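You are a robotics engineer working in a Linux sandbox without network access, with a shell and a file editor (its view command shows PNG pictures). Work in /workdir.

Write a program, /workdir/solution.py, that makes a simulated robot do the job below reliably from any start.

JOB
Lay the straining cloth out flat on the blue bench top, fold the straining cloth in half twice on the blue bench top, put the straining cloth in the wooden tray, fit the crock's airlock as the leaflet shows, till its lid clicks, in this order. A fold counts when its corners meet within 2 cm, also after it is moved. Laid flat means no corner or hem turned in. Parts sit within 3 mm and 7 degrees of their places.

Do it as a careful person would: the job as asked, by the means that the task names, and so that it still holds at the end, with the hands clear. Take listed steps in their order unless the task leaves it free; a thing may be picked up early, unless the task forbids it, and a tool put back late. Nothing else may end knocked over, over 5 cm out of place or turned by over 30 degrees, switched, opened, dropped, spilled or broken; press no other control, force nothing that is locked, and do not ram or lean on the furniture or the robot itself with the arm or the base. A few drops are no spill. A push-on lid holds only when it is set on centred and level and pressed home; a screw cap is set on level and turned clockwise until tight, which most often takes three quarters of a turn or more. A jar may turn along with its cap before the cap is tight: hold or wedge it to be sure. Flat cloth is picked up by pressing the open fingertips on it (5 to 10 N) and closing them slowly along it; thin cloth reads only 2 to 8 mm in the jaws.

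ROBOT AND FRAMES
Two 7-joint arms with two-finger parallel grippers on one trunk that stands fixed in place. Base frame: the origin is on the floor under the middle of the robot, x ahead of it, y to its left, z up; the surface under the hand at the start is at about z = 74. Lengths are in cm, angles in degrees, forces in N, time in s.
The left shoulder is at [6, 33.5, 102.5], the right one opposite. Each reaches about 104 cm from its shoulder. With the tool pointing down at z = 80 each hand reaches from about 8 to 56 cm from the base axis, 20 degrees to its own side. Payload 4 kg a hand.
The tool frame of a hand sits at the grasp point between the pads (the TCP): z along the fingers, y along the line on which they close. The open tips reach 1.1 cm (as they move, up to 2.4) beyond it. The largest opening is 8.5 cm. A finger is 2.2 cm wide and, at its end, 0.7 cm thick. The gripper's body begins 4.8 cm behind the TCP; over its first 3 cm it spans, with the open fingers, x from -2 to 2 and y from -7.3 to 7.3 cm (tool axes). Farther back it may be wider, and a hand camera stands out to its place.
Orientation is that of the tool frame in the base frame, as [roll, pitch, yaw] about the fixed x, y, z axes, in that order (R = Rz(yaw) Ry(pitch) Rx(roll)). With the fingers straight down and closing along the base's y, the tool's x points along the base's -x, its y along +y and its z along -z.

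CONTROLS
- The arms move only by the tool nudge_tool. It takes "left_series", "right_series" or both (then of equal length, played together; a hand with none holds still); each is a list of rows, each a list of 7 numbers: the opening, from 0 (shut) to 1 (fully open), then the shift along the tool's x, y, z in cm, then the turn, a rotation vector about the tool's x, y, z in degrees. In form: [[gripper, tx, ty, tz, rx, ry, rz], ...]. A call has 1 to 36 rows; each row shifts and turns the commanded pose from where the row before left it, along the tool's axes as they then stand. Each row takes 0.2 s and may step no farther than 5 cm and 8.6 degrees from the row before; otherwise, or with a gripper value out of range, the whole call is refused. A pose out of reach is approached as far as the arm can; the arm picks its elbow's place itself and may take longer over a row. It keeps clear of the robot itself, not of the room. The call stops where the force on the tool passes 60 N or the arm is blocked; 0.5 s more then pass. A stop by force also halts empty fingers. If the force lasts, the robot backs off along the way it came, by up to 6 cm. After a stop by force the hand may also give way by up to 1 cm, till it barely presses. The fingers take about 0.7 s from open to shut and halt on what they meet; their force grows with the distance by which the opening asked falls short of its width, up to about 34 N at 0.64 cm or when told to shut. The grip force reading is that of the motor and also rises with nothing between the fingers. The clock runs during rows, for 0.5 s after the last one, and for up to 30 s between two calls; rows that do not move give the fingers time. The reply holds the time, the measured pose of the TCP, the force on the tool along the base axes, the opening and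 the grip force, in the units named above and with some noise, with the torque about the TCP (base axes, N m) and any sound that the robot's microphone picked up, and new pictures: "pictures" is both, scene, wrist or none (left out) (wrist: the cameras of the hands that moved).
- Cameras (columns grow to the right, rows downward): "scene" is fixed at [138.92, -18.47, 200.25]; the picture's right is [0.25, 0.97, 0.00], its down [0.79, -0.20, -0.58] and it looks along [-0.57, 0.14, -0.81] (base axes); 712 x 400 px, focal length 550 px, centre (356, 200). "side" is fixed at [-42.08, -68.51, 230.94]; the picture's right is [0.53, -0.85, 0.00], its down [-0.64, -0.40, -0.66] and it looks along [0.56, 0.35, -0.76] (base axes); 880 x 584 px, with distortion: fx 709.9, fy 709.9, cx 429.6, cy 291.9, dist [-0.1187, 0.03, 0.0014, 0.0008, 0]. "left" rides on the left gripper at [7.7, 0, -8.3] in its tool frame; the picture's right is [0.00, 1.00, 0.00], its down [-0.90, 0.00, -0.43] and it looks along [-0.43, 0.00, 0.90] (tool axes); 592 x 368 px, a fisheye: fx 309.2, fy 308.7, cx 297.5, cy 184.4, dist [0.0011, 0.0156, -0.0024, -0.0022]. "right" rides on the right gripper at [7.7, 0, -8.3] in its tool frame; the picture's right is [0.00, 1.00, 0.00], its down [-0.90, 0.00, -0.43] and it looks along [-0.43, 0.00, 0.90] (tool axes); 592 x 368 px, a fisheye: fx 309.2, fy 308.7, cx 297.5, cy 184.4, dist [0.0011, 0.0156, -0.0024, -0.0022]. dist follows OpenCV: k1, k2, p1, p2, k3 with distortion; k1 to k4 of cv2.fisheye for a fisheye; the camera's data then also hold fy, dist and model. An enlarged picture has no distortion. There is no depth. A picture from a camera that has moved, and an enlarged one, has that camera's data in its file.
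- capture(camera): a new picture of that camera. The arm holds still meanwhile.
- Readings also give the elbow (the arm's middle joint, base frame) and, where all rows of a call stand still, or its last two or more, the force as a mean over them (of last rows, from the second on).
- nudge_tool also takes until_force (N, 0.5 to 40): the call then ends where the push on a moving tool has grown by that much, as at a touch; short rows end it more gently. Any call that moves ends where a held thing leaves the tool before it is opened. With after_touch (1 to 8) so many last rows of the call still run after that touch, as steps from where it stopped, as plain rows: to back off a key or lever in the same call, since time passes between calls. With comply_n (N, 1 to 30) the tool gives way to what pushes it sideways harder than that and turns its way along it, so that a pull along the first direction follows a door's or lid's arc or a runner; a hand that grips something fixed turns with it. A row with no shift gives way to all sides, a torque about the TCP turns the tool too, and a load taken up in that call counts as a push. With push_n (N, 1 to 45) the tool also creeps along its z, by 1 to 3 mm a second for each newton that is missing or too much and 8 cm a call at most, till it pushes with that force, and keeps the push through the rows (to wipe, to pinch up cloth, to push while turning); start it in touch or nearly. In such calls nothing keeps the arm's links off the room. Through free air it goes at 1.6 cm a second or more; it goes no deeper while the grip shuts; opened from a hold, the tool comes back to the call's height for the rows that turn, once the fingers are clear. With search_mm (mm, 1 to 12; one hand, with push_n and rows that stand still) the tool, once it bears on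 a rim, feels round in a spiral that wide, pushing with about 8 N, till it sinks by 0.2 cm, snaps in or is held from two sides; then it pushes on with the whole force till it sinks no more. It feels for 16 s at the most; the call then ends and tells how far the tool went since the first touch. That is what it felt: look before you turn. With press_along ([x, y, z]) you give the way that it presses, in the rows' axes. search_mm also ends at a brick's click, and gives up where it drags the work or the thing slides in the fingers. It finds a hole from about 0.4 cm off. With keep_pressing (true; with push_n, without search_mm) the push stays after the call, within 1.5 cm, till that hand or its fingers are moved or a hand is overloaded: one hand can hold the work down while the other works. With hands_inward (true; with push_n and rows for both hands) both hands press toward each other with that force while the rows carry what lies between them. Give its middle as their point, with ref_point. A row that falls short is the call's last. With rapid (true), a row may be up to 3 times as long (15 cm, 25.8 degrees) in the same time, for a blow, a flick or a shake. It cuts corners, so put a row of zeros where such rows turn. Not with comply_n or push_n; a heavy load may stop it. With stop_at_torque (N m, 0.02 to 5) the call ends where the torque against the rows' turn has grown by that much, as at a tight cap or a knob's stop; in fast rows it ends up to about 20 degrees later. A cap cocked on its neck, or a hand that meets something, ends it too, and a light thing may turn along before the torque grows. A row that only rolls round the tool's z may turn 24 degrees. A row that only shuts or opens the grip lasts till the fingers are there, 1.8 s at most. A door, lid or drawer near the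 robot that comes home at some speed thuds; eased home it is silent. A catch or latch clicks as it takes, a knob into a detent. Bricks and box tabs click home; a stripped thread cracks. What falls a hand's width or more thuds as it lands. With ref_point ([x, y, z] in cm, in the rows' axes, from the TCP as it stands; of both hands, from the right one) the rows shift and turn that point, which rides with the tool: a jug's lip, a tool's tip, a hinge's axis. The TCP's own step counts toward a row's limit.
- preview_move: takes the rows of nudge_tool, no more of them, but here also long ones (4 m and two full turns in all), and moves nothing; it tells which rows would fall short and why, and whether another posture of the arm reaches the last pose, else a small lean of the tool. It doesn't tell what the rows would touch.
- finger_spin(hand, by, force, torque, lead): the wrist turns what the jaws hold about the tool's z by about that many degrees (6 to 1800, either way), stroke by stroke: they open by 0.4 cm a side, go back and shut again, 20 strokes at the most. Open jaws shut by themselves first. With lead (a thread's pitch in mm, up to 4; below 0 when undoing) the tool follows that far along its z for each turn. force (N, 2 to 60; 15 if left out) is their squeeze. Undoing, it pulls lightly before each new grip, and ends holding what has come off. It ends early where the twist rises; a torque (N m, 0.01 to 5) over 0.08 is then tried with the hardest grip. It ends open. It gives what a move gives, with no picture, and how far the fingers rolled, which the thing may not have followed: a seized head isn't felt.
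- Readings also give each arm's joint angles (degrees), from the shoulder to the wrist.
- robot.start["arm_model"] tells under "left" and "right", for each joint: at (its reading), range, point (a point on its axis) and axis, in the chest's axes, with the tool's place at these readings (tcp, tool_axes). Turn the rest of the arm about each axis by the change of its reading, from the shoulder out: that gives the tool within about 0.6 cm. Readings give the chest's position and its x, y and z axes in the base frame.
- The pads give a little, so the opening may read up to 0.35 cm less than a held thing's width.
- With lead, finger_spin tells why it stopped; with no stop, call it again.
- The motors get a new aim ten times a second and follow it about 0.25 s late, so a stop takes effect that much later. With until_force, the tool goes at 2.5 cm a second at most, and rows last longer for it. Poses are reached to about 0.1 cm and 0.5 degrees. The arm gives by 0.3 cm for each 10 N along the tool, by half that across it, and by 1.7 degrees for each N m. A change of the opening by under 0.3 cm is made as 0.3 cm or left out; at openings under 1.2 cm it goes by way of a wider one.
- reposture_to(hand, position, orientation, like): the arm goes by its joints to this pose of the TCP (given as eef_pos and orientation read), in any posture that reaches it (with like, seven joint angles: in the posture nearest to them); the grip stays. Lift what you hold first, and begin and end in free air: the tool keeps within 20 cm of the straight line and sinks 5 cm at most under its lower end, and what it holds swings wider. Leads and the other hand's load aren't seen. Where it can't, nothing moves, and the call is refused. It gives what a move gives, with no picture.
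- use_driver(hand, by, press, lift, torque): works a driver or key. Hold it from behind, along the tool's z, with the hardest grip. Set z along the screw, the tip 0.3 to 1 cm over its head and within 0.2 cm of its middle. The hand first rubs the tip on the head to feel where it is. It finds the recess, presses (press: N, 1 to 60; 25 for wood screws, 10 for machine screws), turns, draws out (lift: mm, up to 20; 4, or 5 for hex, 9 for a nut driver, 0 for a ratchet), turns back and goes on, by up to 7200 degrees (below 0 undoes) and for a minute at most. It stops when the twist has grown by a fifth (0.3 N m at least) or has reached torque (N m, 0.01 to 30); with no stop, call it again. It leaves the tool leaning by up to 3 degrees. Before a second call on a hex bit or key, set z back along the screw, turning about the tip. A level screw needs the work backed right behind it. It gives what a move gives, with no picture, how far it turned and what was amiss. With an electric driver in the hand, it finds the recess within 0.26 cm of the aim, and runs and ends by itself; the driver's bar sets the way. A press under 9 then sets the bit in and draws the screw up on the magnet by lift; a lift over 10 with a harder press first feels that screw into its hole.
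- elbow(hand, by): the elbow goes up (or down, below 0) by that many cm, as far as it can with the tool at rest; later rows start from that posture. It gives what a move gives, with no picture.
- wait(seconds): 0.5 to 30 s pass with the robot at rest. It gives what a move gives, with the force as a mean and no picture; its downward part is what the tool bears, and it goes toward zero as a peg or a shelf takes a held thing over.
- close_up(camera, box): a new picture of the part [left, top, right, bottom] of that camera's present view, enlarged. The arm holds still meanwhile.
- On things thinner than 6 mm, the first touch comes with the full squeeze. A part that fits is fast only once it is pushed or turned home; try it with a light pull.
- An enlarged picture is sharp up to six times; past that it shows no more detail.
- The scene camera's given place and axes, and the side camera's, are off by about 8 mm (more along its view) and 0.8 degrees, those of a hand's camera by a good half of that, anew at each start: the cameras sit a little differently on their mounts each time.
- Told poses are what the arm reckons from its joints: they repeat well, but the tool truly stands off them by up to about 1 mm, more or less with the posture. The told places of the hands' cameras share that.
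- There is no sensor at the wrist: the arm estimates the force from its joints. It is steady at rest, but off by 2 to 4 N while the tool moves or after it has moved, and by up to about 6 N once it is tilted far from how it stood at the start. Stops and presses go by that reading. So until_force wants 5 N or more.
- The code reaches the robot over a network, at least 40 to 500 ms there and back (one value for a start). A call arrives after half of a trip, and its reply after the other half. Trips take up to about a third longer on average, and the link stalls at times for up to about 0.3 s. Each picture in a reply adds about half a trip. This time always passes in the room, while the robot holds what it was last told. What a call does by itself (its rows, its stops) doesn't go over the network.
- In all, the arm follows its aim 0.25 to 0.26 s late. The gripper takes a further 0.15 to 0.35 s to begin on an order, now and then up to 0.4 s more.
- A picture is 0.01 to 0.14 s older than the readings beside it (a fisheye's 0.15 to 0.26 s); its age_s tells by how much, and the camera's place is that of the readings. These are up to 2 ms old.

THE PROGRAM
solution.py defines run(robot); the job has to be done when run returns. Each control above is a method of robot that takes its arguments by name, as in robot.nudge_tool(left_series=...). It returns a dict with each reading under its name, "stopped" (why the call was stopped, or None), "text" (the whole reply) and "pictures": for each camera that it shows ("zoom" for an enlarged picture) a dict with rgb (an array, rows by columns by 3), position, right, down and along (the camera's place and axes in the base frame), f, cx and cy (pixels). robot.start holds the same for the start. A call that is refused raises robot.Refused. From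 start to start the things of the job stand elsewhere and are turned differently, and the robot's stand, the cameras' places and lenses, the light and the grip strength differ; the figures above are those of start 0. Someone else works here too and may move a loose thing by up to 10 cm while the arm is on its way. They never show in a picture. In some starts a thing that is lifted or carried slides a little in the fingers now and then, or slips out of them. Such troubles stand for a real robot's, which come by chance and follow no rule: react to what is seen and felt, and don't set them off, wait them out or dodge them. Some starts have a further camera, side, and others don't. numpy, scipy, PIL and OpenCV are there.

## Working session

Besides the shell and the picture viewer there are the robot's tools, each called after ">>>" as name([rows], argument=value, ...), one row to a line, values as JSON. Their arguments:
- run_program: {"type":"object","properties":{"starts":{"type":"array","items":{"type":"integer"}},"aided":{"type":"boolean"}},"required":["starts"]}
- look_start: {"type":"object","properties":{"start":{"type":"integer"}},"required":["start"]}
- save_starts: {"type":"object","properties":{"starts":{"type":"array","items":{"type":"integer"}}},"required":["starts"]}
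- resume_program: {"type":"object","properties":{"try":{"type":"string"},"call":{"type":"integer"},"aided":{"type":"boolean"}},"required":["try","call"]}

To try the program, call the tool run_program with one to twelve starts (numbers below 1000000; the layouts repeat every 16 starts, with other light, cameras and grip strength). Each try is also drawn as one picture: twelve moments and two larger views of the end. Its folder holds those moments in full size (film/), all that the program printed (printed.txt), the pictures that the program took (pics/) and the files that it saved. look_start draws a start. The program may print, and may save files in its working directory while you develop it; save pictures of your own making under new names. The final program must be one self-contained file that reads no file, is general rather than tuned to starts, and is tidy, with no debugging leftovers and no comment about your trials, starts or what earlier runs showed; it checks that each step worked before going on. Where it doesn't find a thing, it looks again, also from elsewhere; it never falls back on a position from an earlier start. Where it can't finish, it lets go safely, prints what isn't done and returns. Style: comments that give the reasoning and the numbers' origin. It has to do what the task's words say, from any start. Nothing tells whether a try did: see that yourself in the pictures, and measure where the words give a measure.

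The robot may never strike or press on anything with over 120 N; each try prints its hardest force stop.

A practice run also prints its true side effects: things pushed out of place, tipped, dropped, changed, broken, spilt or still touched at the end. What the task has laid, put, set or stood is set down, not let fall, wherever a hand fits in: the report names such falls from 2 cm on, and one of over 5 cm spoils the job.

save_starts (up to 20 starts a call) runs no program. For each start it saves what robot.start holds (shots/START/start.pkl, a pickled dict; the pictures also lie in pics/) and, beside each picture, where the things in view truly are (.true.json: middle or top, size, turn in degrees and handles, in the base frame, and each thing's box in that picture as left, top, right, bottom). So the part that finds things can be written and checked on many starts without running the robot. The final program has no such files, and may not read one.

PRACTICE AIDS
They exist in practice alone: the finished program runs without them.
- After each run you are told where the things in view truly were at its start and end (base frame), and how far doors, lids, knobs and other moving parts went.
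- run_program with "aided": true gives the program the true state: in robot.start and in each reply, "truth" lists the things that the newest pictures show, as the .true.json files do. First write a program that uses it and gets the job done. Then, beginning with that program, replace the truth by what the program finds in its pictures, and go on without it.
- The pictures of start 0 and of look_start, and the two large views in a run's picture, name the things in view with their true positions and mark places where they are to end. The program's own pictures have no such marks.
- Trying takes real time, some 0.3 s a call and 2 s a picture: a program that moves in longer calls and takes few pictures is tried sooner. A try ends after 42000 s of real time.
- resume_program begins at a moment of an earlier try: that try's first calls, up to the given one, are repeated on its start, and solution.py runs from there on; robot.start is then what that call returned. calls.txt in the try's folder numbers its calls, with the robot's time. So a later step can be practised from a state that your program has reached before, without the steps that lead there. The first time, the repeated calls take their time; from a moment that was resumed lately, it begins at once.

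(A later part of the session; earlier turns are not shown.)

```bash
cd /workdir; cat src/h_cloth.py
```

```text
# -------------------------------------------------------------------------------------- handling the cloth

# A pinch from above crumples what it takes, so it serves only to open the heap. For the rest the cloth is slid
# over the bench's edge and taken by its faces, the fingers pointing along that edge.
PINCH = 5.0                             # opening that gathers enough cloth to hold
OVERHANG = 2.8                          # a finger's width and a margin; more than that droops
BEFORE_EDGE = FINGER_HALF + 0.35        # from the bench's edge to the middle of the fingers
BITE = 2.5                              # how far the fingertips reach in from the cloth's side
LOW_DIP, HIGH_DIP = 22, 58              # of the fingers: beside the bench, and with the hand's body over it
TOE = 7                                 # keeps the hand's body clear of the bench's edge
ROLLED = -162                           # the held edge turned over, as far as the last joint allows

Pinch = namedtuple('Pinch', 'cost xy way inward')


def face_approach(hand, xy):
    """From above to beside the cloth. Tipping over far from the body leads the wrist round its limits."""
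    x, y = xy
    s = SIDE[hand]
    return [tip_at(tip, sideways(hand, dip, 0, toe), 6.5) for tip, dip, toe in (
        ((58, y + 14 * s, 99), 60, 0), ((55, y + 4 * s, 96), 27, 0), ((max(46, x + 6), y + 4 * s, 93), LOW_DIP, 0),
        ((x - 1.3, y + 3 * s, TOP + 8), LOW_DIP, -4), ((x - 1.3, y + 3 * s, TOP + 3), LOW_DIP, 2),
        ((x - 1, y + 3 * s, TOP - 0.4), LOW_DIP, TOE))]


def face_closing(hand, xy):
    """In over the corner and shut. The hand gives way meanwhile, so the lower fingertip rises straight up."""
    R, dip = sideways(hand, LOW_DIP, 0, TOE), math.radians(LOW_DIP)
    gaps = [6.5, 5.2, 4.0, 2.9, 1.8, 0.9, 0]

    def place(gap):
        inward = gap / 2 * math.sin(dip) + (TIP - tip_length(gap)) * math.cos(dip)
        return np.r_[xy + inward * unit(R[:2, 2]), TOP + 0.2 - 0.09 * gap]

    # The fingers follow an order about a row later than the arm.
    return ([tip_at(place(6.5), R, 6.5, 4)] + [tip_at(place(was), R, gap) for was, gap in zip(gaps, gaps[1:] + [0])]
            + [Way(rows=2)])


def face_hold(hand, xy, height, dip, roll, toe=0):
    tip = np.r_[xy, TOP + height]
    return above(xy, height, within_reach(hand, tip, sideways(hand, dip, roll, toe), AHEAD))


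def face_release(hand, way):
    """Open with the lower finger staying where it is, and draw that finger out from under the cloth."""
    opened, out = way.p + way.R[:, 1] * np.sign(way.R[2, 1]), LEFT * SIDE[hand]
    ways = [Way(opened + out * aside + UP * up, way.R, 2.0, rows)
            for aside, up, rows in ((0, 0, 3), (0, 0, 2), (2.5, 0.9, 4), (3.2, 4, 1))]
    tip = ways[-1].p + TIP * way.R[:, 2] + 10 * UP
    return ways + [drawn_in(hand, tip_at(tip, within_reach(hand, tip, way.R), 2.0))]


def fold_ways(hand, start, end):
    """An arch a little inside the half circle, so the cloth is never taut; the hand rolls over with the edge."""
    arch = [(-0.96, 0.22), (-0.7, 0.56), (-0.35, 0.82), (0, 0.93), (0.35, 0.82), (0.7, 0.52), (0.92, 0.25), (1, 0.1)]
    ways = [face_hold(hand, start + (end - start) * (1 + along) / 2, height * distance(start, end) / 2,
                      np.interp(k, [0.4, 0.9], [LOW_DIP, HIGH_DIP]), max(ROLLED, -198 * k), TOE * (1 - 2 * k))
            for k, (along, height) in zip(np.arange(1, 9) / 8, arch)]
    return ways + [above(end, 0.5, ways[-1].R)]


# Drawing the cloth up over the bench's edge strokes it out. x from that edge and height of the grips: hanging
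# free, lowered in front of the bench, and drawn in until the tail lies 1.5 cm inside the edge.
HANG = [(-3.2, 39), (-3.2, 14)]
DRAW = [(3, 4.5), (20, 4), (37.7, 4), (38.7, 2.5), (38.7, 0.4)]


def pinch_choices(hand, cloth, target, closing, posts):
    """Ways to pinch as near to target as both fingers land on cloth, if possible along closing; best first."""
    spots, choices = target + grid(7, 0.35), []
    for azimuth in range(-90, 91, 15):
        wide, along = heading(azimuth), heading(azimuth + 90)
        feet = np.array([s * (PINCH / 2 + 0.6) * along + k * wide for s in (1, 0, -1) for k in (-0.7, 0.7)])
        off = distance(spots, target) + 20 * (1 - cloth.plan.at(cloth.mask, spots[:, None] + feet).min(1))
        xy = spots[off.argmin()]
        for lean in (-15, 0, 15, 25, 35, 45):
            way = touching(xy, 0, downward(azimuth, lean), PINCH)
            cost = (off.min() + 2.5 * abs(wide @ closing) + 0.02 * abs(lean - 10) + 0.004 * abs(azimuth)
                    + 3 * strain(hand, way) + 2 * max(0, 1.5 - clearance(way, posts)))
            choices.append(Pinch(cost, xy, way, along * np.sign(along @ (cloth.centre - xy))))
    return sorted(choices, key=lambda choice: choice.cost)[:30]


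class ClothWork:
    """Laying flat, folding and putting away, all done in one lane of the bench."""

    def __init__(self, site):
        self.site, self.arms, self.edge = site, site.arms, site.bench.edge
        self.lane = self.choose_lane()

    def choose_lane(self):
        """y of the lane: as far left, for the left arm's reach, as leaves that hand room by the small things."""
        middle, posts = (self.site.bench.left + self.site.bench.right) / 2, posts_of(self.site.things)

        def room(lane):
            start = np.array([self.edge - BEFORE_EDGE, lane + WIDTH / 2 - BITE + 1])
            draw = [face_hold('left', start + (x, 0), 0.4, HIGH_DIP, ROLLED, -TOE) for x in range(4, 41, 6)]
            ways = (face_approach('left', start) + fold_ways('left', start, start + (LENGTH - 3, 0)) + draw
                    + face_release('left', draw[-1]) + face_release('left', draw[-2]))
            return min(1.5, min(clearance(way, posts) for way in ways))

        return max(middle - np.arange(13, 21), key=room)

    def both(self, ways, hands=HANDS):
        return {hand: ways(hand) for hand in hands}

    def down(self, hands):
        return unit(np.mean([-self.arms.R[hand][2] for hand in hands], 0)).tolist()

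    def holders(self):
        return [hand for hand in HANDS if self.arms.opening[hand] == 0 and self.arms.gap(hand) > 0.05]

    def check_hold(self):
        if len(self.holders()) < 2:
            raise Trouble('a hand does not hold the cloth')

    def width(self):
        return distance(self.arms.tip('left'), self.arms.tip('right'))

    # ---- sliding

    def slide(self, spots, pivot, target, turn):
        """Press the cloth with shut fingers at two spots, and move it so that pivot goes to target."""
        arms = self.arms

        def pose(hand, k, height, dip):
            xy = pivot + (target - pivot) * k + spun(spots[hand] - pivot, turn * k)
            R = turned(UP, turn * (k - 0.5)) @ sideways(hand, dip)
            return touching(xy, height, within_reach(hand, np.r_[xy, TOP], R))

        dip = max((80, 70, 60), key=lambda dip: min(4, hands_apart(*(pose(hand, 1, 0, dip) for hand in HANDS))))
        arms.go(self.both(lambda hand: [arms.raised(hand, 95)] + [pose(hand, 0, z, dip) for z in (20, 3)]))
        arms.play(self.both(lambda hand: [pose(hand, 0, 0.8, dip)]), 1.1)
        steps = np.linspace(0, 1, int(abs(turn) / 5) + 2)[1:]
        stopped = arms.play(self.both(lambda hand: [Way(rows=6)] + [pose(hand, k, 0.8, dip) for k in steps] + [Way()]),
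                            1.5, push_n=4, press_along=self.down(HANDS))
        arms.play(self.both(lambda hand: [arms.shifted(hand, UP * z) for z in (1, 5)]))
        self.site.cloth_y += target[1] - pivot[1]
        peek('slid')  #DEV
        if stopped:
            raise Trouble('sliding the cloth was stopped')

    def quarter_turn(self, outline, target):
        """Turn the cloth so that its left side becomes the near one and its middle lies at target."""
        middle = outline.corners.mean(0)
        spots = self.both(lambda hand: middle + 11 * SIDE[hand] * heading(outline.angle + 90))
        self.slide(spots, middle, np.array(target), 90 - outline.angle)

    def slide_to_edge(self, outline):
        """Make the near side overhang, leading with the side that goes ahead. Returns where its corners go."""
        near = outline.corners[:2].mean(0)
        target = np.array([self.edge - OVERHANG, np.clip(near[1], self.lane - 2, self.lane + 1)])
        along = 6.5 if near[0] > target[0] - 0.5 else outline.size[0] - 6.5
        spots = {hand: corner + spun((along, -4.5 * SIDE[hand]), outline.angle)
                 for hand, corner in zip(HANDS, outline.corners)}
        self.slide(spots, near, target, -outline.angle)
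        return target + spun(outline.corners[:2] - near, -outline.angle)

    def at_edge(self, size):
        """The outline of the cloth once it is seen to overhang as it should."""
        for _ in range(4):
            outline = self.see(size)
            overhangs = self.edge - outline.corners[:2, 0]
            if 2.2 < overhangs.min() and overhangs.max() < 3.8 and abs(outline.corners[:2, 1].mean() - self.lane) < 4:
                return outline
            self.slide_to_edge(outline)
        raise Trouble("the cloth would not slide to the bench's edge")

    def see(self, size):
        """The outline of the cloth, which has to be a rectangle of this size."""
        cloth = self.site.see_cloth()
        outline = cloth.outline([size])
        note(cloth, outline)  #DEV
        if outline.spill > 2.5 or outline.gaps[2:].max() > 2.5:
            raise Trouble('the cloth has lost its shape')
        return outline

    # ---- taking hold and letting go

    def take_corners(self, corners):
        """Take the two overhanging corners by their faces. Returns where the fingertips are."""
        arms = self.arms
        tips = {hand: np.array([self.edge - BEFORE_EDGE, corner[1] - BITE * SIDE[hand]])
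                for hand, corner in zip(HANDS, corners)}
        arms.go(self.both(lambda hand: [arms.raised(hand, 98)] + face_approach(hand, tips[hand])), 4.5, 0.35)
        stopped = arms.play(self.both(lambda hand: face_closing(hand, tips[hand])), 1.5)
        if not stopped:
            arms.squeeze(HANDS)
        peek('faced')  #DEV
        if stopped or len(self.holders()) < 2:
            arms.play(self.both(lambda hand: [Way(gap=6.5)] + face_approach(hand, tips[hand])[::-1]), 3)
            raise Trouble('the fingers missed a corner')
        return tips

    def let_go_of_faces(self):
        arms = self.arms
        peek('down')  #DEV
        arms.play(self.both(lambda hand: face_release(hand, Way(arms.p[hand], arms.R[hand]))))
        self.site.cloth_y = (arms.tip('left')[1] + arms.tip('right')[1]) / 2
        arms.rest()

    def pinch(self, pinches):
        """Press with 7 N and shut slowly, the inner finger staying put, so that only the rim is drawn in."""
        arms = self.arms

        def pose(hand, height, attempt=0):
            return touching(pinches[hand].xy + 0.7 * attempt * pinches[hand].inward, height, pinches[hand].way.R, PINCH)

        def high(hand):
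            xy = pinches[hand].xy
            return above(xy, 22, within_reach(hand, np.r_[xy, TOP + 22], pinches[hand].way.R), PINCH)

        def stroke(hand):
            inward, fingers = np.r_[pinches[hand].inward, 0], arms.R[hand][:, 2]
            return [Way(rows=4)] + [
                arms.shifted(hand, inward * (PINCH - gap) / 2 - fingers * (tip_length(gap) - tip_length(PINCH)), gap)
                for gap in np.linspace(PINCH, 0, 9)[1:]] + [Way(rows=2)]

        empty = list(pinches)
        arms.go(self.both(lambda hand: [arms.raised(hand, 98), high(hand), pose(hand, 10)], empty))
        for attempt in range(3):
            arms.play(self.both(lambda hand: [pose(hand, 2.5, attempt)], empty), 3)
            arms.play(self.both(lambda hand: [pose(hand, 0.45, attempt)], empty), 1.1)
            arms.play(self.both(stroke, empty), push_n=7 + attempt, press_along=self.down(empty))
            arms.play(self.both(lambda hand: [arms.shifted(hand, 0.25 * UP)], empty))
            arms.squeeze(empty)
            empty = [hand for hand in empty if arms.gap(hand) < 0.18]       # two layers read 0.24 or more
            if not empty:
                return
            arms.play(self.both(lambda hand: [Way(gap=3), arms.shifted(hand, 2 * UP, PINCH)], empty))
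        self.let_go(pinches)
        raise Trouble('the pinch took no cloth')

    def let_go(self, hands):
        """Open outward, so that the inner finger doesn't push the cloth, and rise."""
        arms = self.arms
        arms.play(self.both(lambda hand: [arms.shifted(hand, 1.7 * SIDE[hand] * LEFT + z * UP, 3.4, rows)
                                          for z, rows in ((0, 3), (0, 1), (2, 2), (6, 1))], hands))

    def carried(self, hand, x, height, width):
        xy = np.array([self.edge + x, self.lane + SIDE[hand] * width / 2])
        return above(xy, height, within_reach(hand, np.r_[xy, TOP + height], sideways(hand, 80)))

    def lay_down(self):
        """Lift whatever is held clear, and lay it down along the lane. This also gives a heap a new shape."""
        arms, hands = self.arms, self.holders()
        idle = [hand for hand in HANDS if hand not in hands]
        if idle:
            arms.play(self.both(lambda hand: [Way(gap=3.4), arms.shifted(hand, 4 * SIDE[hand] * LEFT + 3 * UP)], idle))
            arms.rest(idle)
        if hands:
            width = min(self.width(), 24) if len(hands) == 2 else 8
            x = min(14, np.mean([arms.tip(hand)[0] for hand in hands]) - self.edge)
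            for stage in ([(x, 46)], [(14, 46), (22, 20), (32, 3)]):
                arms.play(self.both(lambda hand: [self.carried(hand, *place, width) for place in stage], hands), 3)
            self.let_go(hands)
            self.site.cloth_y = self.lane
            arms.rest()

    # ---- laying flat

    def pinch_pass(self, cloth, targets):
        """Pinch near two points of the rim, stretch the cloth between the hands and draw it over the edge."""
        arms, posts = self.arms, self.site.posts()
        lefts, rights = (pinch_choices(hand, cloth, *target, posts) for hand, target in zip(HANDS, targets))
        pair = min(((left, right) for left in lefts for right in rights),
                   key=lambda two: two[0].cost + two[1].cost + 2 * max(0, 4 - hands_apart(two[0].way, two[1].way)))
        if hands_apart(pair[0].way, pair[1].way) < 1.5:
            return self.reshuffle(cloth)
        self.pinch(dict(zip(HANDS, pair)))
        width, x = np.clip(self.width(), 13, 24), (pair[0].xy[0] + pair[1].xy[0]) / 2 - self.edge
        arms.go(self.both(lambda hand: [arms.shifted(hand, 5 * UP), self.carried(hand, x / 2 + 5, 24, width),
                                        self.carried(hand, 10, 39, width)]), 4, 0.8)
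        self.check_hold()
        apart = LEFT * (33 - width) / 2
        arms.play(self.both(lambda hand: [arms.shifted(hand, SIDE[hand] * apart)]), 0.5, until_force=6)
        width = self.width() - 0.8
        arms.squeeze(HANDS)
        self.check_hold()
        peek('taut')  #DEV
        for stage, step in ((HANG, 3.5), (DRAW, 2.5)):
            arms.go(self.both(lambda hand: [self.carried(hand, *place, width) for place in stage]), step, 1)
            self.check_hold()
        self.let_go(HANDS)
        self.site.cloth_y = self.lane

    def face_pass(self, outline):
        """Take the near corners by their faces and draw the cloth over the edge."""
        arms = self.arms
        tips = self.take_corners(self.slide_to_edge(outline))
        half = (tips['left'][1] - tips['right'][1]) / 2

        def pose(hand, x, height, dip, roll):
            y = np.interp(height, [22, 39], [self.lane, max(self.lane, -20)])   # high up, the right wrist needs that
            return face_hold(hand, np.array([self.edge + x, y + half * SIDE[hand]]), height, dip, roll, -TOE)

        for ways, step in ((lambda hand: [pose(hand, 0, 8, LOW_DIP, -40), pose(hand, 2, 22, 26, -90)], 2.5),
                           (lambda hand: [pose(hand, *place, 30, -90) for place in HANG], 3.5),
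                           (lambda hand: [pose(hand, *place, HIGH_DIP, ROLLED) for place in DRAW], 2.5)):
            arms.go(self.both(ways), step, 1)
            self.check_hold()
        self.let_go_of_faces()

    def reshuffle(self, cloth):
        """Lift the cloth by the point that sticks out most, which is likely to be a corner."""
        target = cloth.rim[distance(cloth.rim, cloth.centre).argmax()]
        best = self.both(lambda hand: pinch_choices(hand, cloth, target, unit(target - cloth.centre),
                                                    self.site.posts())[0])
        hand = min(HANDS, key=lambda hand: best[hand].cost)
        self.arms.rest()
        self.pinch({hand: best[hand]})
        self.arms.play({hand: [self.arms.shifted(hand, 5 * UP)]})
        self.lay_down()

    def open_further(self, cloth, outline, may_turn):
        """One move toward flat, by the two neighbouring corners that lie best. Returns True if it was a turn."""
        if outline is None:                             # too crumpled to show its shape, but stripes mark the hems
            ends = cloth.hem_ends()
            self.pinch_pass(cloth, [(end, across(run)) for end, run in ends]) if ends else self.reshuffle(cloth)
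            return False
        gaps = outline.gaps
        if gaps[:2].max() <= 2:
            self.face_pass(outline)
            return False
        sides = gaps + np.roll(gaps, -1) + (0, 2, 1, 2) + np.array([0, 99, 0, 99]) * (not may_turn)
        if sides.argmin() % 2:
            self.quarter_turn(outline, (self.edge + 22, self.lane - 3))
            return True
        corners = outline.corners[[0, 1] if sides.argmin() == 0 else [3, 2]]
        self.pinch_pass(cloth, [(cloth.rim[distance(cloth.rim, corner).argmin()], unit(corner - cloth.centre))
                                for corner in corners])
        return False

    def lay_flat(self):
        """Returns the outline once all four corners show and every side has its length."""
        best, stalls, turned_last = 0, 0, False
        for _ in range(14):
            cloth = self.site.see_cloth()
            outline = cloth.outline(WHOLE) if cloth.open >= 0.5 else None
            note(cloth, outline)  #DEV
            # Clean corners read within 0.5 cm of the rectangle's, turned ones 1.3 or more.
            if outline and outline.gaps.max() <= 0.8 and sides_of(outline).min() >= -1 and outline.spill < 2:
                return outline
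            stalls = 0 if cloth.open > min(best + 0.02, 0.9) else stalls + 1
            best = max(best, cloth.open)
            try:
                if stalls > 3:
                    best = 0
                    self.reshuffle(cloth)
                else:
                    turned_last = self.open_further(cloth, outline, not turned_last)
            except Trouble as trouble:
                print('Laying the cloth flat:', trouble)
                self.lay_down()
        raise Trouble('the cloth would not lie flat')

    # ---- folding and putting away

    def grip_at_edge(self, size):
        """Returns the outline and the fingertips' places, with the near corners in the hands."""
        for _ in range(3):
            outline = self.at_edge(size)
            try:
                return outline, self.take_corners(outline.corners[:2])
            except Trouble as trouble:
                print('Taking the corners:', trouble)
                self.arms.rest()
        raise Trouble('the corners could not be taken')

    def fold(self, size):
        """Fold the near side onto the far one. Returns the new outline."""
        outline, tips = self.grip_at_edge(size)
        ends = {}
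        for hand, near, far in zip(HANDS, outline.corners[:2], outline.corners[:1:-1]):
            along, aside = spun(tips[hand] - near, -outline.angle)
            ends[hand] = far + spun((0.2 - along, aside), outline.angle)    # the corner falls back 0.2 when let go
        for part, step in ((slice(4), 2.5), (slice(4, None), 2)):
            self.arms.go(self.both(lambda hand: fold_ways(hand, tips[hand], ends[hand])[part]), step, 0.5)
            self.check_hold()
        self.let_go_of_faces()
        folded = self.see((size[0] / 2, size[1]))
        # Corners that miss each other by d make the whole wider by d, or deeper by half of it.
        if (sides_of(folded) * (1, 2, 1, 2)).max() > 1.8 or folded.gaps[2:].max() > 1.8:
            raise Trouble('the corners of the fold do not meet')
        return folded

    def fold_twice(self, outline):
        self.slide_to_edge(outline)
        half = self.fold(outline.size)
        self.quarter_turn(half, (self.edge - OVERHANG + half.size[1] / 2, self.lane))
        return self.fold(half.size[::-1])

    def put_in_tray(self, packet):
        """Fetch the tray behind the packet, lift that by its fold and lay it in, far side first."""
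        site, arms = self.site, self.arms
        depth = packet.size[0]
        self.slide_to_edge(packet)
        site.move_tray((self.edge - OVERHANG + depth + 2 + TRAY_SIDE / 2, self.lane + 2), 0)
        outline, tips = self.grip_at_edge(packet.size)
        tray, half = site.tray, (tips['left'][1] - tips['right'][1]) / 2
        length = depth - (OVERHANG - BEFORE_EDGE)       # from the grips to the far side

        def over_tray(hand, x, height, dip, roll):
            xy = tray.centre + spun((x, half * SIDE[hand]), tray.angle)
            return face_hold(hand, xy, TRAY_FLOOR - TOP + height, dip, roll)

        first = depth / 2 + 0.9                         # the far side is dragged back by the 0.9 cm
        lay = [(first - (length + 0.9) * k, (length + 1) * (1 - k) + math.sin(math.pi * k) + 0.7 * k,
                np.interp(k, [0.2, 0.9], [30, 62]), -70 * (1 - k)) for k in np.linspace(0, 1, 6)]
        arms.go(self.both(lambda hand: [face_hold(hand, tips[hand] + (1, 0), 6, LOW_DIP, -30, TOE),
                                        face_hold(hand, tips[hand] + (6, 0), length + 6, 30, -70)]), 2, 1)
        self.check_hold()
        arms.go(self.both(lambda hand: [over_tray(hand, first, length + 6, 30, -70), Way(rows=3)]), 2, 1)
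        self.check_hold()
        peek('over')  #DEV
        arms.go(self.both(lambda hand: [over_tray(hand, *place) for place in lay]), 1.5, 1)
        self.let_go_of_faces()
        self.check_in_tray(site.see_tray(), packet.size)

    def check_in_tray(self, picture, size):
        tray = self.site.tray
        picture = self.site.eyes.enlarged('right', np.r_[tray.centre, TRAY_FLOOR], 16)
        plan = Plan(picture, tray.centre, 16, TRAY_FLOOR + 0.6)
        mask = cloth_mask(plan, abs(spun(plan.points - tray.centre, -tray.angle)).max(2) < TRAY_SIDE / 2)
        cloth = None if mask is None else Cloth(plan, mask, self.edge)
        outline = cloth and cloth.outline([size])
        note(cloth, outline)  #DEV
        if not outline or outline.spill > 2.5 or outline.gaps.max() > 2.5:
            raise Trouble('the cloth does not lie folded in the tray')
```

```bash
cd /workdir; cat src/i_airlock.py src/j_run.py dev/wrap.py
```

```text
# ---------------------------------------------------------------------------------------------- the airlock

# In the leaflet's order. Sizes as measured in the pictures: edges are the circles that show (radius, depth under
# the top), and grip is how far under the top the fingertips go. A part's foot meets its seat at the height entry.
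# From there it is lowered by sink, has found the hole if it goes by engaged, and then has its top at home.
Part = namedtuple('Part', 'edges height grip seat entry sink engaged home push')
NECK = Part([(1.89, 0), (1.465, 0)], *[None] * 6, NECK_TOP, 0)
RING = Part([(2.8, 0), (2.1, 0), (2.8, 1.0)], 1.1, 1.0, NECK, NECK_TOP, 2.3, 1.6, 87.9, 0)
BUNG = Part([(1.8, 0), (0.51, 0.08), (1.8, 1.2)], 2.8, 1.25, NECK, NECK_TOP, 1.7, 0.6, 90.4, 15)
CUP = Part([(1.69, 0), (1.39, 0), (1.69, 4.2)], 6.4, 3.0, BUNG, 90.4, 2.3, 1.2, 94.6, 28)
FLOAT = Part([(0.945, 0), (0.945, 4.0)], 4.0, 1.2, CUP, 95.2, 2.9, 2.0, 95.6, 0)
LID = Part([(2.09, 0), (2.09, 2.2)], 2.2, 1.8, CUP, 94.6, 0.75, 0.2, 96.2, 40)
PARTS = {'ring': RING, 'bung': BUNG, 'cup': CUP, 'float': FLOAT, 'lid': LID}

SURE = 0.55                             # support of circles that are really there is 0.6 to 0.95
AZIMUTHS = range(-105, 106, 15)         # what the last joint allows all over the bench

# A part in the left hand: the middle of its top and its axis in the tool frame, and the tool's axes for fitting it.
Hold = namedtuple('Hold', 'top axis R')


def width_of(part):
    return 2 * part.edges[0][0]


def gripping(part, top, R):
    """The waypoint that has an upright part in the middle of the pads, 1.3 cm behind their tips."""
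    way = above(top[:2] + 1.3 * R[:2, 2], top[2] - part.grip - TOP, R, width_of(part))
    return way._replace(gap=width_of(part) + 1.6)


def lying_cup(plan):
    """The middle of a lying cup's rim and the way from its stem to there, by matching its shadow picture."""
    white = (coloured_like(plan, 'cup') & ~coloured_like(plan, 'float')).astype(np.float32) * 2 - 1
    size = 7 * plan.density
    offsets, best = np.stack(np.mgrid[-size:size + 1, -size:size + 1], -1) / plan.density, None
    for angle in range(0, 360, 4):
        along, aside = np.moveaxis(spun(offsets, -angle), -1, 0)
        shape = (along < 0) & (along > -CUP.height) & (abs(aside) < np.where(along > -4.2, 1.7, 0.55))
        score = cv2.filter2D(white, -1, (shape / shape.sum()).astype(np.float32), borderType=cv2.BORDER_CONSTANT)
        if best is None or score.max() > best[0]:
            best = (score.max(), plan.points.reshape(-1, 2)[score.argmax()], heading(angle))
    return best[1:] if best[0] > 0.5 else None


class Airlock:
    """The left hand fits the parts one by one, looking at part and seat in the same picture pose."""

    def __init__(self, site):
        self.site, self.arms, self.eyes = site, site.arms, site.eyes
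        self.fitted, self.taken_from = [], None

    def go(self, ways, step=4.8, within=0.6):
        self.arms.go({'left': ways}, step, within)

    def play(self, ways, step=4.8, **options):
        return self.arms.play({'left': ways}, step, **options)

    def over(self, way, z):
        """The waypoint straight over this one, leaning if the arm needs it."""
        tip = np.r_[(way.p + TIP * way.R[:, 2])[:2], z]
        return tip_at(tip, within_reach('left', tip, way.R), way.gap)

    def locate(self, guess, edges, reach, rise=0.0, **how):
        """A round top near guess. Its height is taken as guessed, unless its size in the picture says otherwise."""
        picture = self.eyes.enlarged('left', guess, edges[0][0] + reach + 0.6 * (edges[-1][1] + rise) + 0.5)
        circle = find_round(picture, guess, edges, reach, **how)
        if rise:
            free = find_round(picture, guess, edges, reach, rise, **how)
            if abs(free.centre[2] - guess[2]) > 0.3 and free.support > circle.support + 0.05:
                circle = free
        note_round(guess, circle, free if rise else None)  #DEV
        return circle

    def awkwardness(self, way, name):
        """Rises where the arm is strained or the hand comes within 1.5 cm of a thing, the wall or the leaflet."""
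        bench, things = self.site.bench, self.site.things
        posts = posts_of({other: xy for other, xy in things.items() if other != name})
        centres, radii = hand_balls(way)
        x, y, z = centres.T
        room = (np.minimum(bench.left - 0.8 - y, bench.edge + LEAFLET - x + (z - TOP) / 2) - radii).min()
        if way.p[2] < NECK_TOP:
            room = min(room, clearance(way, posts + [(*things['crock'], 2.1, LID.home)]))
        return 3 * strain('left', way) + 2 * max(0, 1.5 - room)

    def fitting_axes(self, name, lean):
        """Cost and tool axes of the best way to come at the crock with the fingers leaning so."""
        part = PARTS[name]
        top = np.r_[self.site.things['crock'], part.entry + part.height + 2]
        return min(((self.awkwardness(gripping(part, top, downward(azimuth, lean)), name) + 0.004 * abs(azimuth),
                     downward(azimuth, lean)) for azimuth in AZIMUTHS), key=lambda option: option[0])

    def reach_standing(self, name):
        """Come over a standing part and look. Returns the grip's waypoint and the hold, if it stands there."""
        part, options = PARTS[name], []
        top = np.r_[self.site.things[name], TOP + part.height]
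        for lean in range(0, 41, 5):
            cost, fitting = self.fitting_axes(name, lean)
            for azimuth in AZIMUTHS:
                way = gripping(part, top, downward(azimuth, lean))
                options.append((cost + self.awkwardness(way, name) + 3 * strain('left', way._replace(p=way.p + 9 * UP))
                                + 0.03 * abs(lean - 10) + 0.003 * angle_between(way.R, fitting), way, fitting))
        _, way, fitting = min(options, key=lambda option: option[0])
        self.go([self.arms.raised('left', 102), self.over(way, 99), way._replace(p=way.p + 9 * UP), Way()])
        circle = self.locate(top, part.edges, 1.6)
        if circle.support < SURE:
            return None
        way = gripping(part, circle.centre, way.R)
        return way, Hold(way.R.T @ (circle.centre - way.p), way.R.T @ UP, fitting)

    def reach_lying_cup(self):
        """As above for a cup on its side. Fingers that lean toward its stem can stand it up over the crock."""
        xy, level = self.site.things['cup'], TOP + width_of(CUP) / 2
        self.eyes.aim({'left': self.eyes.viewpoint('left', np.r_[xy - (2, 0), 104])})
        found = lying_cup(Plan(self.eyes.enlarged('left', np.r_[xy, level], 8), xy, 8, level))
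        if found is None:
            return None
        top, axis, options = np.r_[found[0], level], np.r_[found[1], 0], []
        for lean in range(20, 51, 5):
            cost, fitting = self.fitting_axes('cup', 90 - lean)
            R = downward(angle_of(axis), -lean)
            way = Way(top - 1.8 * axis - 0.1 * UP - 1.6 * R[:, 2], R, width_of(CUP) + 1.6)
            options.append((cost + self.awkwardness(way, 'cup') + 0.02 * abs(lean - 40), way, fitting))
        _, way, fitting = min(options, key=lambda option: option[0])
        self.go([self.over(way, 96), way._replace(p=way.p + 9 * UP)])
        return way, Hold(way.R.T @ (top - way.p), way.R.T @ axis, fitting)

    def holds(self, part):
        """The pads and the rubber give, so a grip reads up to 0.45 cm under the part's width."""
        return -0.6 < self.arms.gap('left') - width_of(part) < 0.3 and self.arms.opening['left'] < width_of(part)

    def pick(self, name):
        part = PARTS[name]
        found = name in self.site.things and (self.reach_standing(name) or name == 'cup' and self.reach_lying_cup())
        if not found:
            raise Trouble('the %s is not where it was seen' % name)
        way, hold = found
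        self.go([way._replace(p=way.p + (part.grip + 1) * UP)], 2.5, 0.3)
        if not self.play([way], 0.5, until_force=12):
            self.play([Way(gap=width_of(part) + 0.5), Way(gap=width_of(part) - 0.8), Way(rows=2)])
        if not self.holds(part):
            raise Trouble('the fingers missed the %s' % name)
        self.taken_from = way
        shift = way.R.T @ (way.p - self.arms.pose('left').p)
        return hold._replace(top=(hold.top + shift) * (1, 0, 1))    # the jaws centre it

    def looking(self, part, hold):
        """The pose with the part 2.5 cm higher than its seat and so far back that it doesn't hide it."""
        camera, top = hold.R @ CAMERA, hold.R @ hold.top
        ahead = unit(np.cross(UP, hold.R[:, 1]))
        rim = top + ahead * width_of(part) / 2 - camera
        shadow = (rim * (1 + (part.height + 2.5) / -rim[2]) + camera - top) @ ahead
        back = max(5, shadow + 2.5)
        return Way(np.r_[self.site.things['crock'], part.entry + part.height + 2.5] - ahead * back - top, hold.R)

    def sight(self, name, hold):
        """Returns the hold as the camera sees it, and the middle of the seat."""
        part = PARTS[name]
        for _ in range(2):
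            self.go([self.looking(part, hold), Way()], 3.5, 0.4)
            if not self.holds(part):
                raise Trouble('the %s slipped out' % name)
            p, R = self.arms.pose('left')[:2]
            held = self.locate(p + R @ hold.top, part.edges, 0.8, 1.2, axis=R @ hold.axis, tilt=9 * (part is CUP),
                               squeezed=R[:, 1] * (part is BUNG))
            if held.support > SURE - 0.1:
                tilted = held.axis @ R @ hold.axis < math.cos(math.radians(1.5))    # less is the picture's noise
                hold = hold._replace(top=R.T @ (held.centre - p), axis=R.T @ held.axis if tilted else hold.axis)
            seat = self.locate(np.r_[self.site.things['crock'], part.seat.home], part.seat.edges, 1.5)
            if seat.support > SURE:
                self.site.things['crock'] = seat.centre[:2]
                return hold, seat.centre[:2]
            self.site.see_things(self.fitted + [name], None)
        raise Trouble('the seat of the %s is not to be seen' % name)

    def insert(self, name, hold):
        """Lower the part until it touches. If that is on the rim, look again and try a little to the side."""
        part, arms = PARTS[name], self.arms
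        for aside in ((0, 0), (0, 0), (0.15, 0), (-0.15, 0), (0, 0.15), (0, -0.15)):
            hold, seat = self.sight(name, hold)
            R = Rot.align_vectors([UP], [hold.R @ hold.axis])[0].as_matrix() @ hold.R
            foot = hold.top - part.height * hold.axis

            def foot_now():
                p, axes = arms.pose('left')[:2]
                return p + axes @ foot

            self.go([Way(np.r_[seat, part.entry + z] - R @ foot, R) for z in (2.5, 0.7)] + [Way()], 2, 0.3)
            error = np.r_[seat + aside, part.entry + 0.7] - foot_now()      # the arm's own, about 1 mm
            self.play([arms.shifted('left', error - UP * z) for z in (0, 0.7 + part.sink)], 0.25, until_force=6)
            print('sunk', name, np.round(part.entry - foot_now()[2], 2), np.round(error, 2))  #DEV
            if not self.holds(part):
                raise Trouble('the %s slipped out' % name)
            if part.entry - foot_now()[2] > part.engaged:
                return hold
            self.play([Way(np.r_[arms.p['left'][:2], self.looking(part, hold).p[2]])], 1.5)
        raise Trouble('the %s does not go in' % name)

    def push(self, force):
        """Push straight down and ease off. Returns whether something clicked."""
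        self.play([Way(rows=10)], push_n=force, press_along=(-self.arms.R['left'][2]).tolist())
        heard = any(sound in self.arms.last['text'] for sound in ('snap', 'click'))
        self.play([Way(self.arms.pose('left').p)])
        return heard

    def seat_home(self, name, hold):
        """Push the part home, let go and look. What still stands proud is pressed with the fingertips."""
        part, arms = PARTS[name], self.arms
        clicked = part.push and self.push(part.push)
        self.taken_from = None
        self.play([Way(gap=width_of(part) + 1.3), Way(), arms.shifted('left', 2 * UP - 2 * arms.R['left'][:, 2])], 1.5)
        for attempt in range(3):
            look = self.looking(part, hold)
            self.go([arms.raised('left', look.p[2]), look._replace(gap=width_of(part) + 2), Way()], 3)
            xy = self.site.things['crock']
            top = self.locate(np.r_[xy, part.home], [edge for edge in part.edges if edge[1] < 3], 0.8, 1.5)
            if top.support < SURE:
                raise Trouble('the %s is not on the crock' % name)
            if top.centre[2] < part.home + 0.3 and (clicked or attempt or part is not LID):
                return
            if part.push:
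                R = within_reach('left', top.centre, downward(angle_of(np.cross(UP, hold.R[:, 1])), 10))
                self.go([Way(gap=0)] + [touching(xy, top.centre[2] - TOP + z, R) for z in (5, 1.2)], 3, 0.3)
                clicked = self.push(40)
                self.play([arms.shifted('left', 4 * UP)])
        raise Trouble('the %s is not home' % name)

    def put_back(self, part):
        """Set a part that is still in the hand down where it was, and open."""
        arms, way = self.arms, self.taken_from
        if way and self.holds(part):
            self.play([arms.raised('left', 106), self.over(way, 102)._replace(gap=None), Way(way.p + 2 * UP, way.R)], 3)
            self.play([Way(way.p)], 0.5, until_force=8)
        self.taken_from = None
        self.play([Way(gap=width_of(part) + 1.6), Way(), arms.shifted('left', 5 * UP)], 2)

    def fit(self, name):
        part, arms = PARTS[name], self.arms
        for attempt in range(4):
            try:
                if attempt or not self.fitted:
                    self.site.see_things(self.fitted)
                hold = self.pick(name)
                look, here = self.looking(part, hold), Way(arms.p['left'], arms.R['left'])
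                self.go([arms.shifted('left', 3 * UP), self.over(here, look.p[2] - 1),
                         look._replace(p=look.p + 1.5 * UP)], 3.5)
                self.seat_home(name, self.insert(name, hold))
                self.fitted.append(name)
                self.site.things.pop(name, None)
                return
            except Trouble as trouble:
                print('Fitting the airlock:', trouble)
                self.put_back(part)
        raise Trouble('the %s could not be fitted' % name)


# -------------------------------------------------------------------------------------------------- the job

def put_cloth_away(site, to_do):
    """The tray stands where the cloth has to be spread, so it waits in the back corner and is then put back."""
    home, work = site.tray, ClothWork(site)
    corner = (site.bench.edge + 55, site.bench.right + 12.8)
    print('lane', work.lane, 'bench', site.bench, site.tray, site.things)  #DEV
    try:
        for _ in range(3):
            try:
                site.move_tray(corner, 0, site.heap.rim)
                to_do.update(CLOTH_STEPS)
                flat = work.lay_flat()
                to_do.discard(CLOTH_STEPS[0])
                packet = work.fold_twice(flat)
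                to_do.discard(CLOTH_STEPS[1])
                work.put_in_tray(packet)
                to_do.discard(CLOTH_STEPS[2])
                return
            except Trouble as trouble:
                print('Starting over with the cloth:', trouble)
                work.lay_down()
        raise Trouble('three goes at the cloth failed')
    finally:
        site.move_tray(home.centre, home.angle)


CLOTH_STEPS = ['lay the cloth flat', 'fold it twice', 'put it in the tray']
AIRLOCK_STEPS = {name: 'fit the ' + name for name in PARTS}


def run(robot):
    site, steps = Site(robot), CLOTH_STEPS + list(AIRLOCK_STEPS.values())
    to_do = set(steps)
    try:
        site.survey()
        put_cloth_away(site, to_do)
        site.arms.rest()
        airlock = Airlock(site)
        for name, step in AIRLOCK_STEPS.items():
            airlock.fit(name)
            to_do.discard(step)
        print('Done.')
    except (Trouble, robot.Refused) as trouble:
        print('Stopped: %s. Not done: %s.' % (trouble, ', '.join(step for step in steps if step in to_do)))
    site.arms.play({hand: [site.arms.raised(hand, 104), Arms.REST[hand]] for hand in HANDS})


# ================================================================= development wrapper
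import pickle, traceback, sys as _sys, time as _time, builtins as _b
np.set_printoptions(precision=2, suppress=True, linewidth=220)
_LOG = open('log.txt', 'w'); _REC = []; _P = None
def print(*a, **k):
    _b.print(*a, file=_LOG, **k); _LOG.flush()
def _where():
    f = _sys._getframe(2); names = []
    while f and f.f_code.co_name != 'run':
        if f.f_code.co_name not in ('play', 'go', 'aim', 'call', '<lambda>', '_run'): names.append(f.f_code.co_name)
        f = f.f_back
    return '<'.join(names[:3])
class Proxy:
    def __init__(s, robot):
        s.r, s.start, s.Refused, s.n, s.T, s.t = robot, robot.start, robot.Refused, 0, {}, 0
        s.truth(robot.start); s.last = robot.start
    def truth(s, r):
        s.now = {t['name'] + ('_top' if 'top' in t else ''): t for t in r.pop('truth', [])}; s.T.update(s.now)
    def __getattr__(s, name):
        def call(**k):
            s.n += 1; w = _where()
            try: r = getattr(s.r, name)(**k)
            except s.r.Refused as e:
                print('  #%d %s %s REFUSED %s' % (s.n, name, w, str(e)[:300])); raise
            if r.get('pictures'):
                s.truth(r); _REC.append(dict(n=s.n, where=w, pictures=r['pictures'], truth=s.now, pose={h: (s.last[h + '_eef_pos'], s.last[h + '_orientation'], s.last[h + '_finger_gap']) for h in HANDS}))
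                pickle.dump(_REC[-1], open('rec%03d.pkl' % s.n, 'wb')); _REC.pop()
                print('  #%d %s %s' % (s.n, name, w))
            elif 'left_eef_pos' in r:
                s.last = r; hs = [h for h in HANDS if h + '_series' in k or k.get('hand') == h]
                extra = [l[:230] for l in r['text'].split('\n') if l and not l.startswith(('left_', 'right_', 'time', 'chest', 'left joints', 'right joints', 'stops so far'))]
                print('  #%d t%.1f %s' % (s.n, r['time'], w), *['%s p%s F%s g%.2f/%d J%s' % (h[0], np.round(r[h + '_eef_pos'], 1).tolist(), np.round(r[h + '_contact_force']).astype(int).tolist(), r[h + '_finger_gap'], r[h + '_gripper_force'], np.round(r[h + '_joint angles']).astype(int).tolist()) for h in hs], *extra, sep=' | ')
            return r
        return call
def _cloth():
    t = _P.now.get('straining cloth')
    return 'TRUE %s top %s open %s' % (t['own_corners'], t['top_z'], t['lies_open']) if t else 'no truth'
def peek(tag):
    if not PEEK: return
    cam = 'side' if 'side' in _P.start['pictures'] else 'scene'
    _P.capture(camera=cam); print('PEEK', tag, _cloth())
def note(cloth, outline):
    print('SEEN', cloth and 'open %.2f' % cloth.open, outline and 'angle %.1f size %s gaps %s sides %s spill %.1f corners %s' % (outline.angle, outline.size, outline.gaps.round(1), sides_of(outline).round(1), outline.spill, outline.corners.round(1).tolist()), '\n    ', _cloth())
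    if cloth is not None and _P.n:
        P = cloth.plan; im = P.rgb.copy(); px = lambda p: tuple(((p - P.origin) * P.density).astype(int)[::-1].tolist())
        for p in cloth.rim[::4]: cv2.circle(im, px(p), 1, (0, 0, 0), -1)
        for k in range(4 if outline else 0): cv2.line(im, px(outline.corners[k]), px(outline.corners[k - 1]), (0, 255, 0), 1)
        cv2.imwrite('c%03d.jpg' % _P.n, im[::-1, ::-1, ::-1])
def note_round(guess, circle, free):
    near = sorted((t for t in _P.now.values() if 'foot_top_z' in t), key=lambda t: distance(np.r_[t['centre'][:2], t['foot_top_z'][1]], guess))[:1]
    print('ROUND guess', np.array(guess), 'got', circle.centre, 'axis', circle.axis, '%.2f' % circle.support, free and ('free', free.centre, round(float(free.support), 2)), [(t['name'], t['centre'], t['foot_top_z'], t['tilt']) for t in near])
_run, _cloth_job = run, put_cloth_away
def put_cloth_away(site, to_do):
    try:
        if DO_CLOTH: _cloth_job(site, to_do)
    except Exception:
        print('CLOTH FAILED', traceback.format_exc())
    print('CLOTH END', _P.last['time'], to_do, _P.T.get('straining cloth'))
def run(robot):
    global _P
    _P = Proxy(robot)
    try: _run(_P)
    except Exception: print('CRASH', traceback.format_exc())
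    print('END', _P.last['time'])
PEEK = DO_CLOTH = True
```

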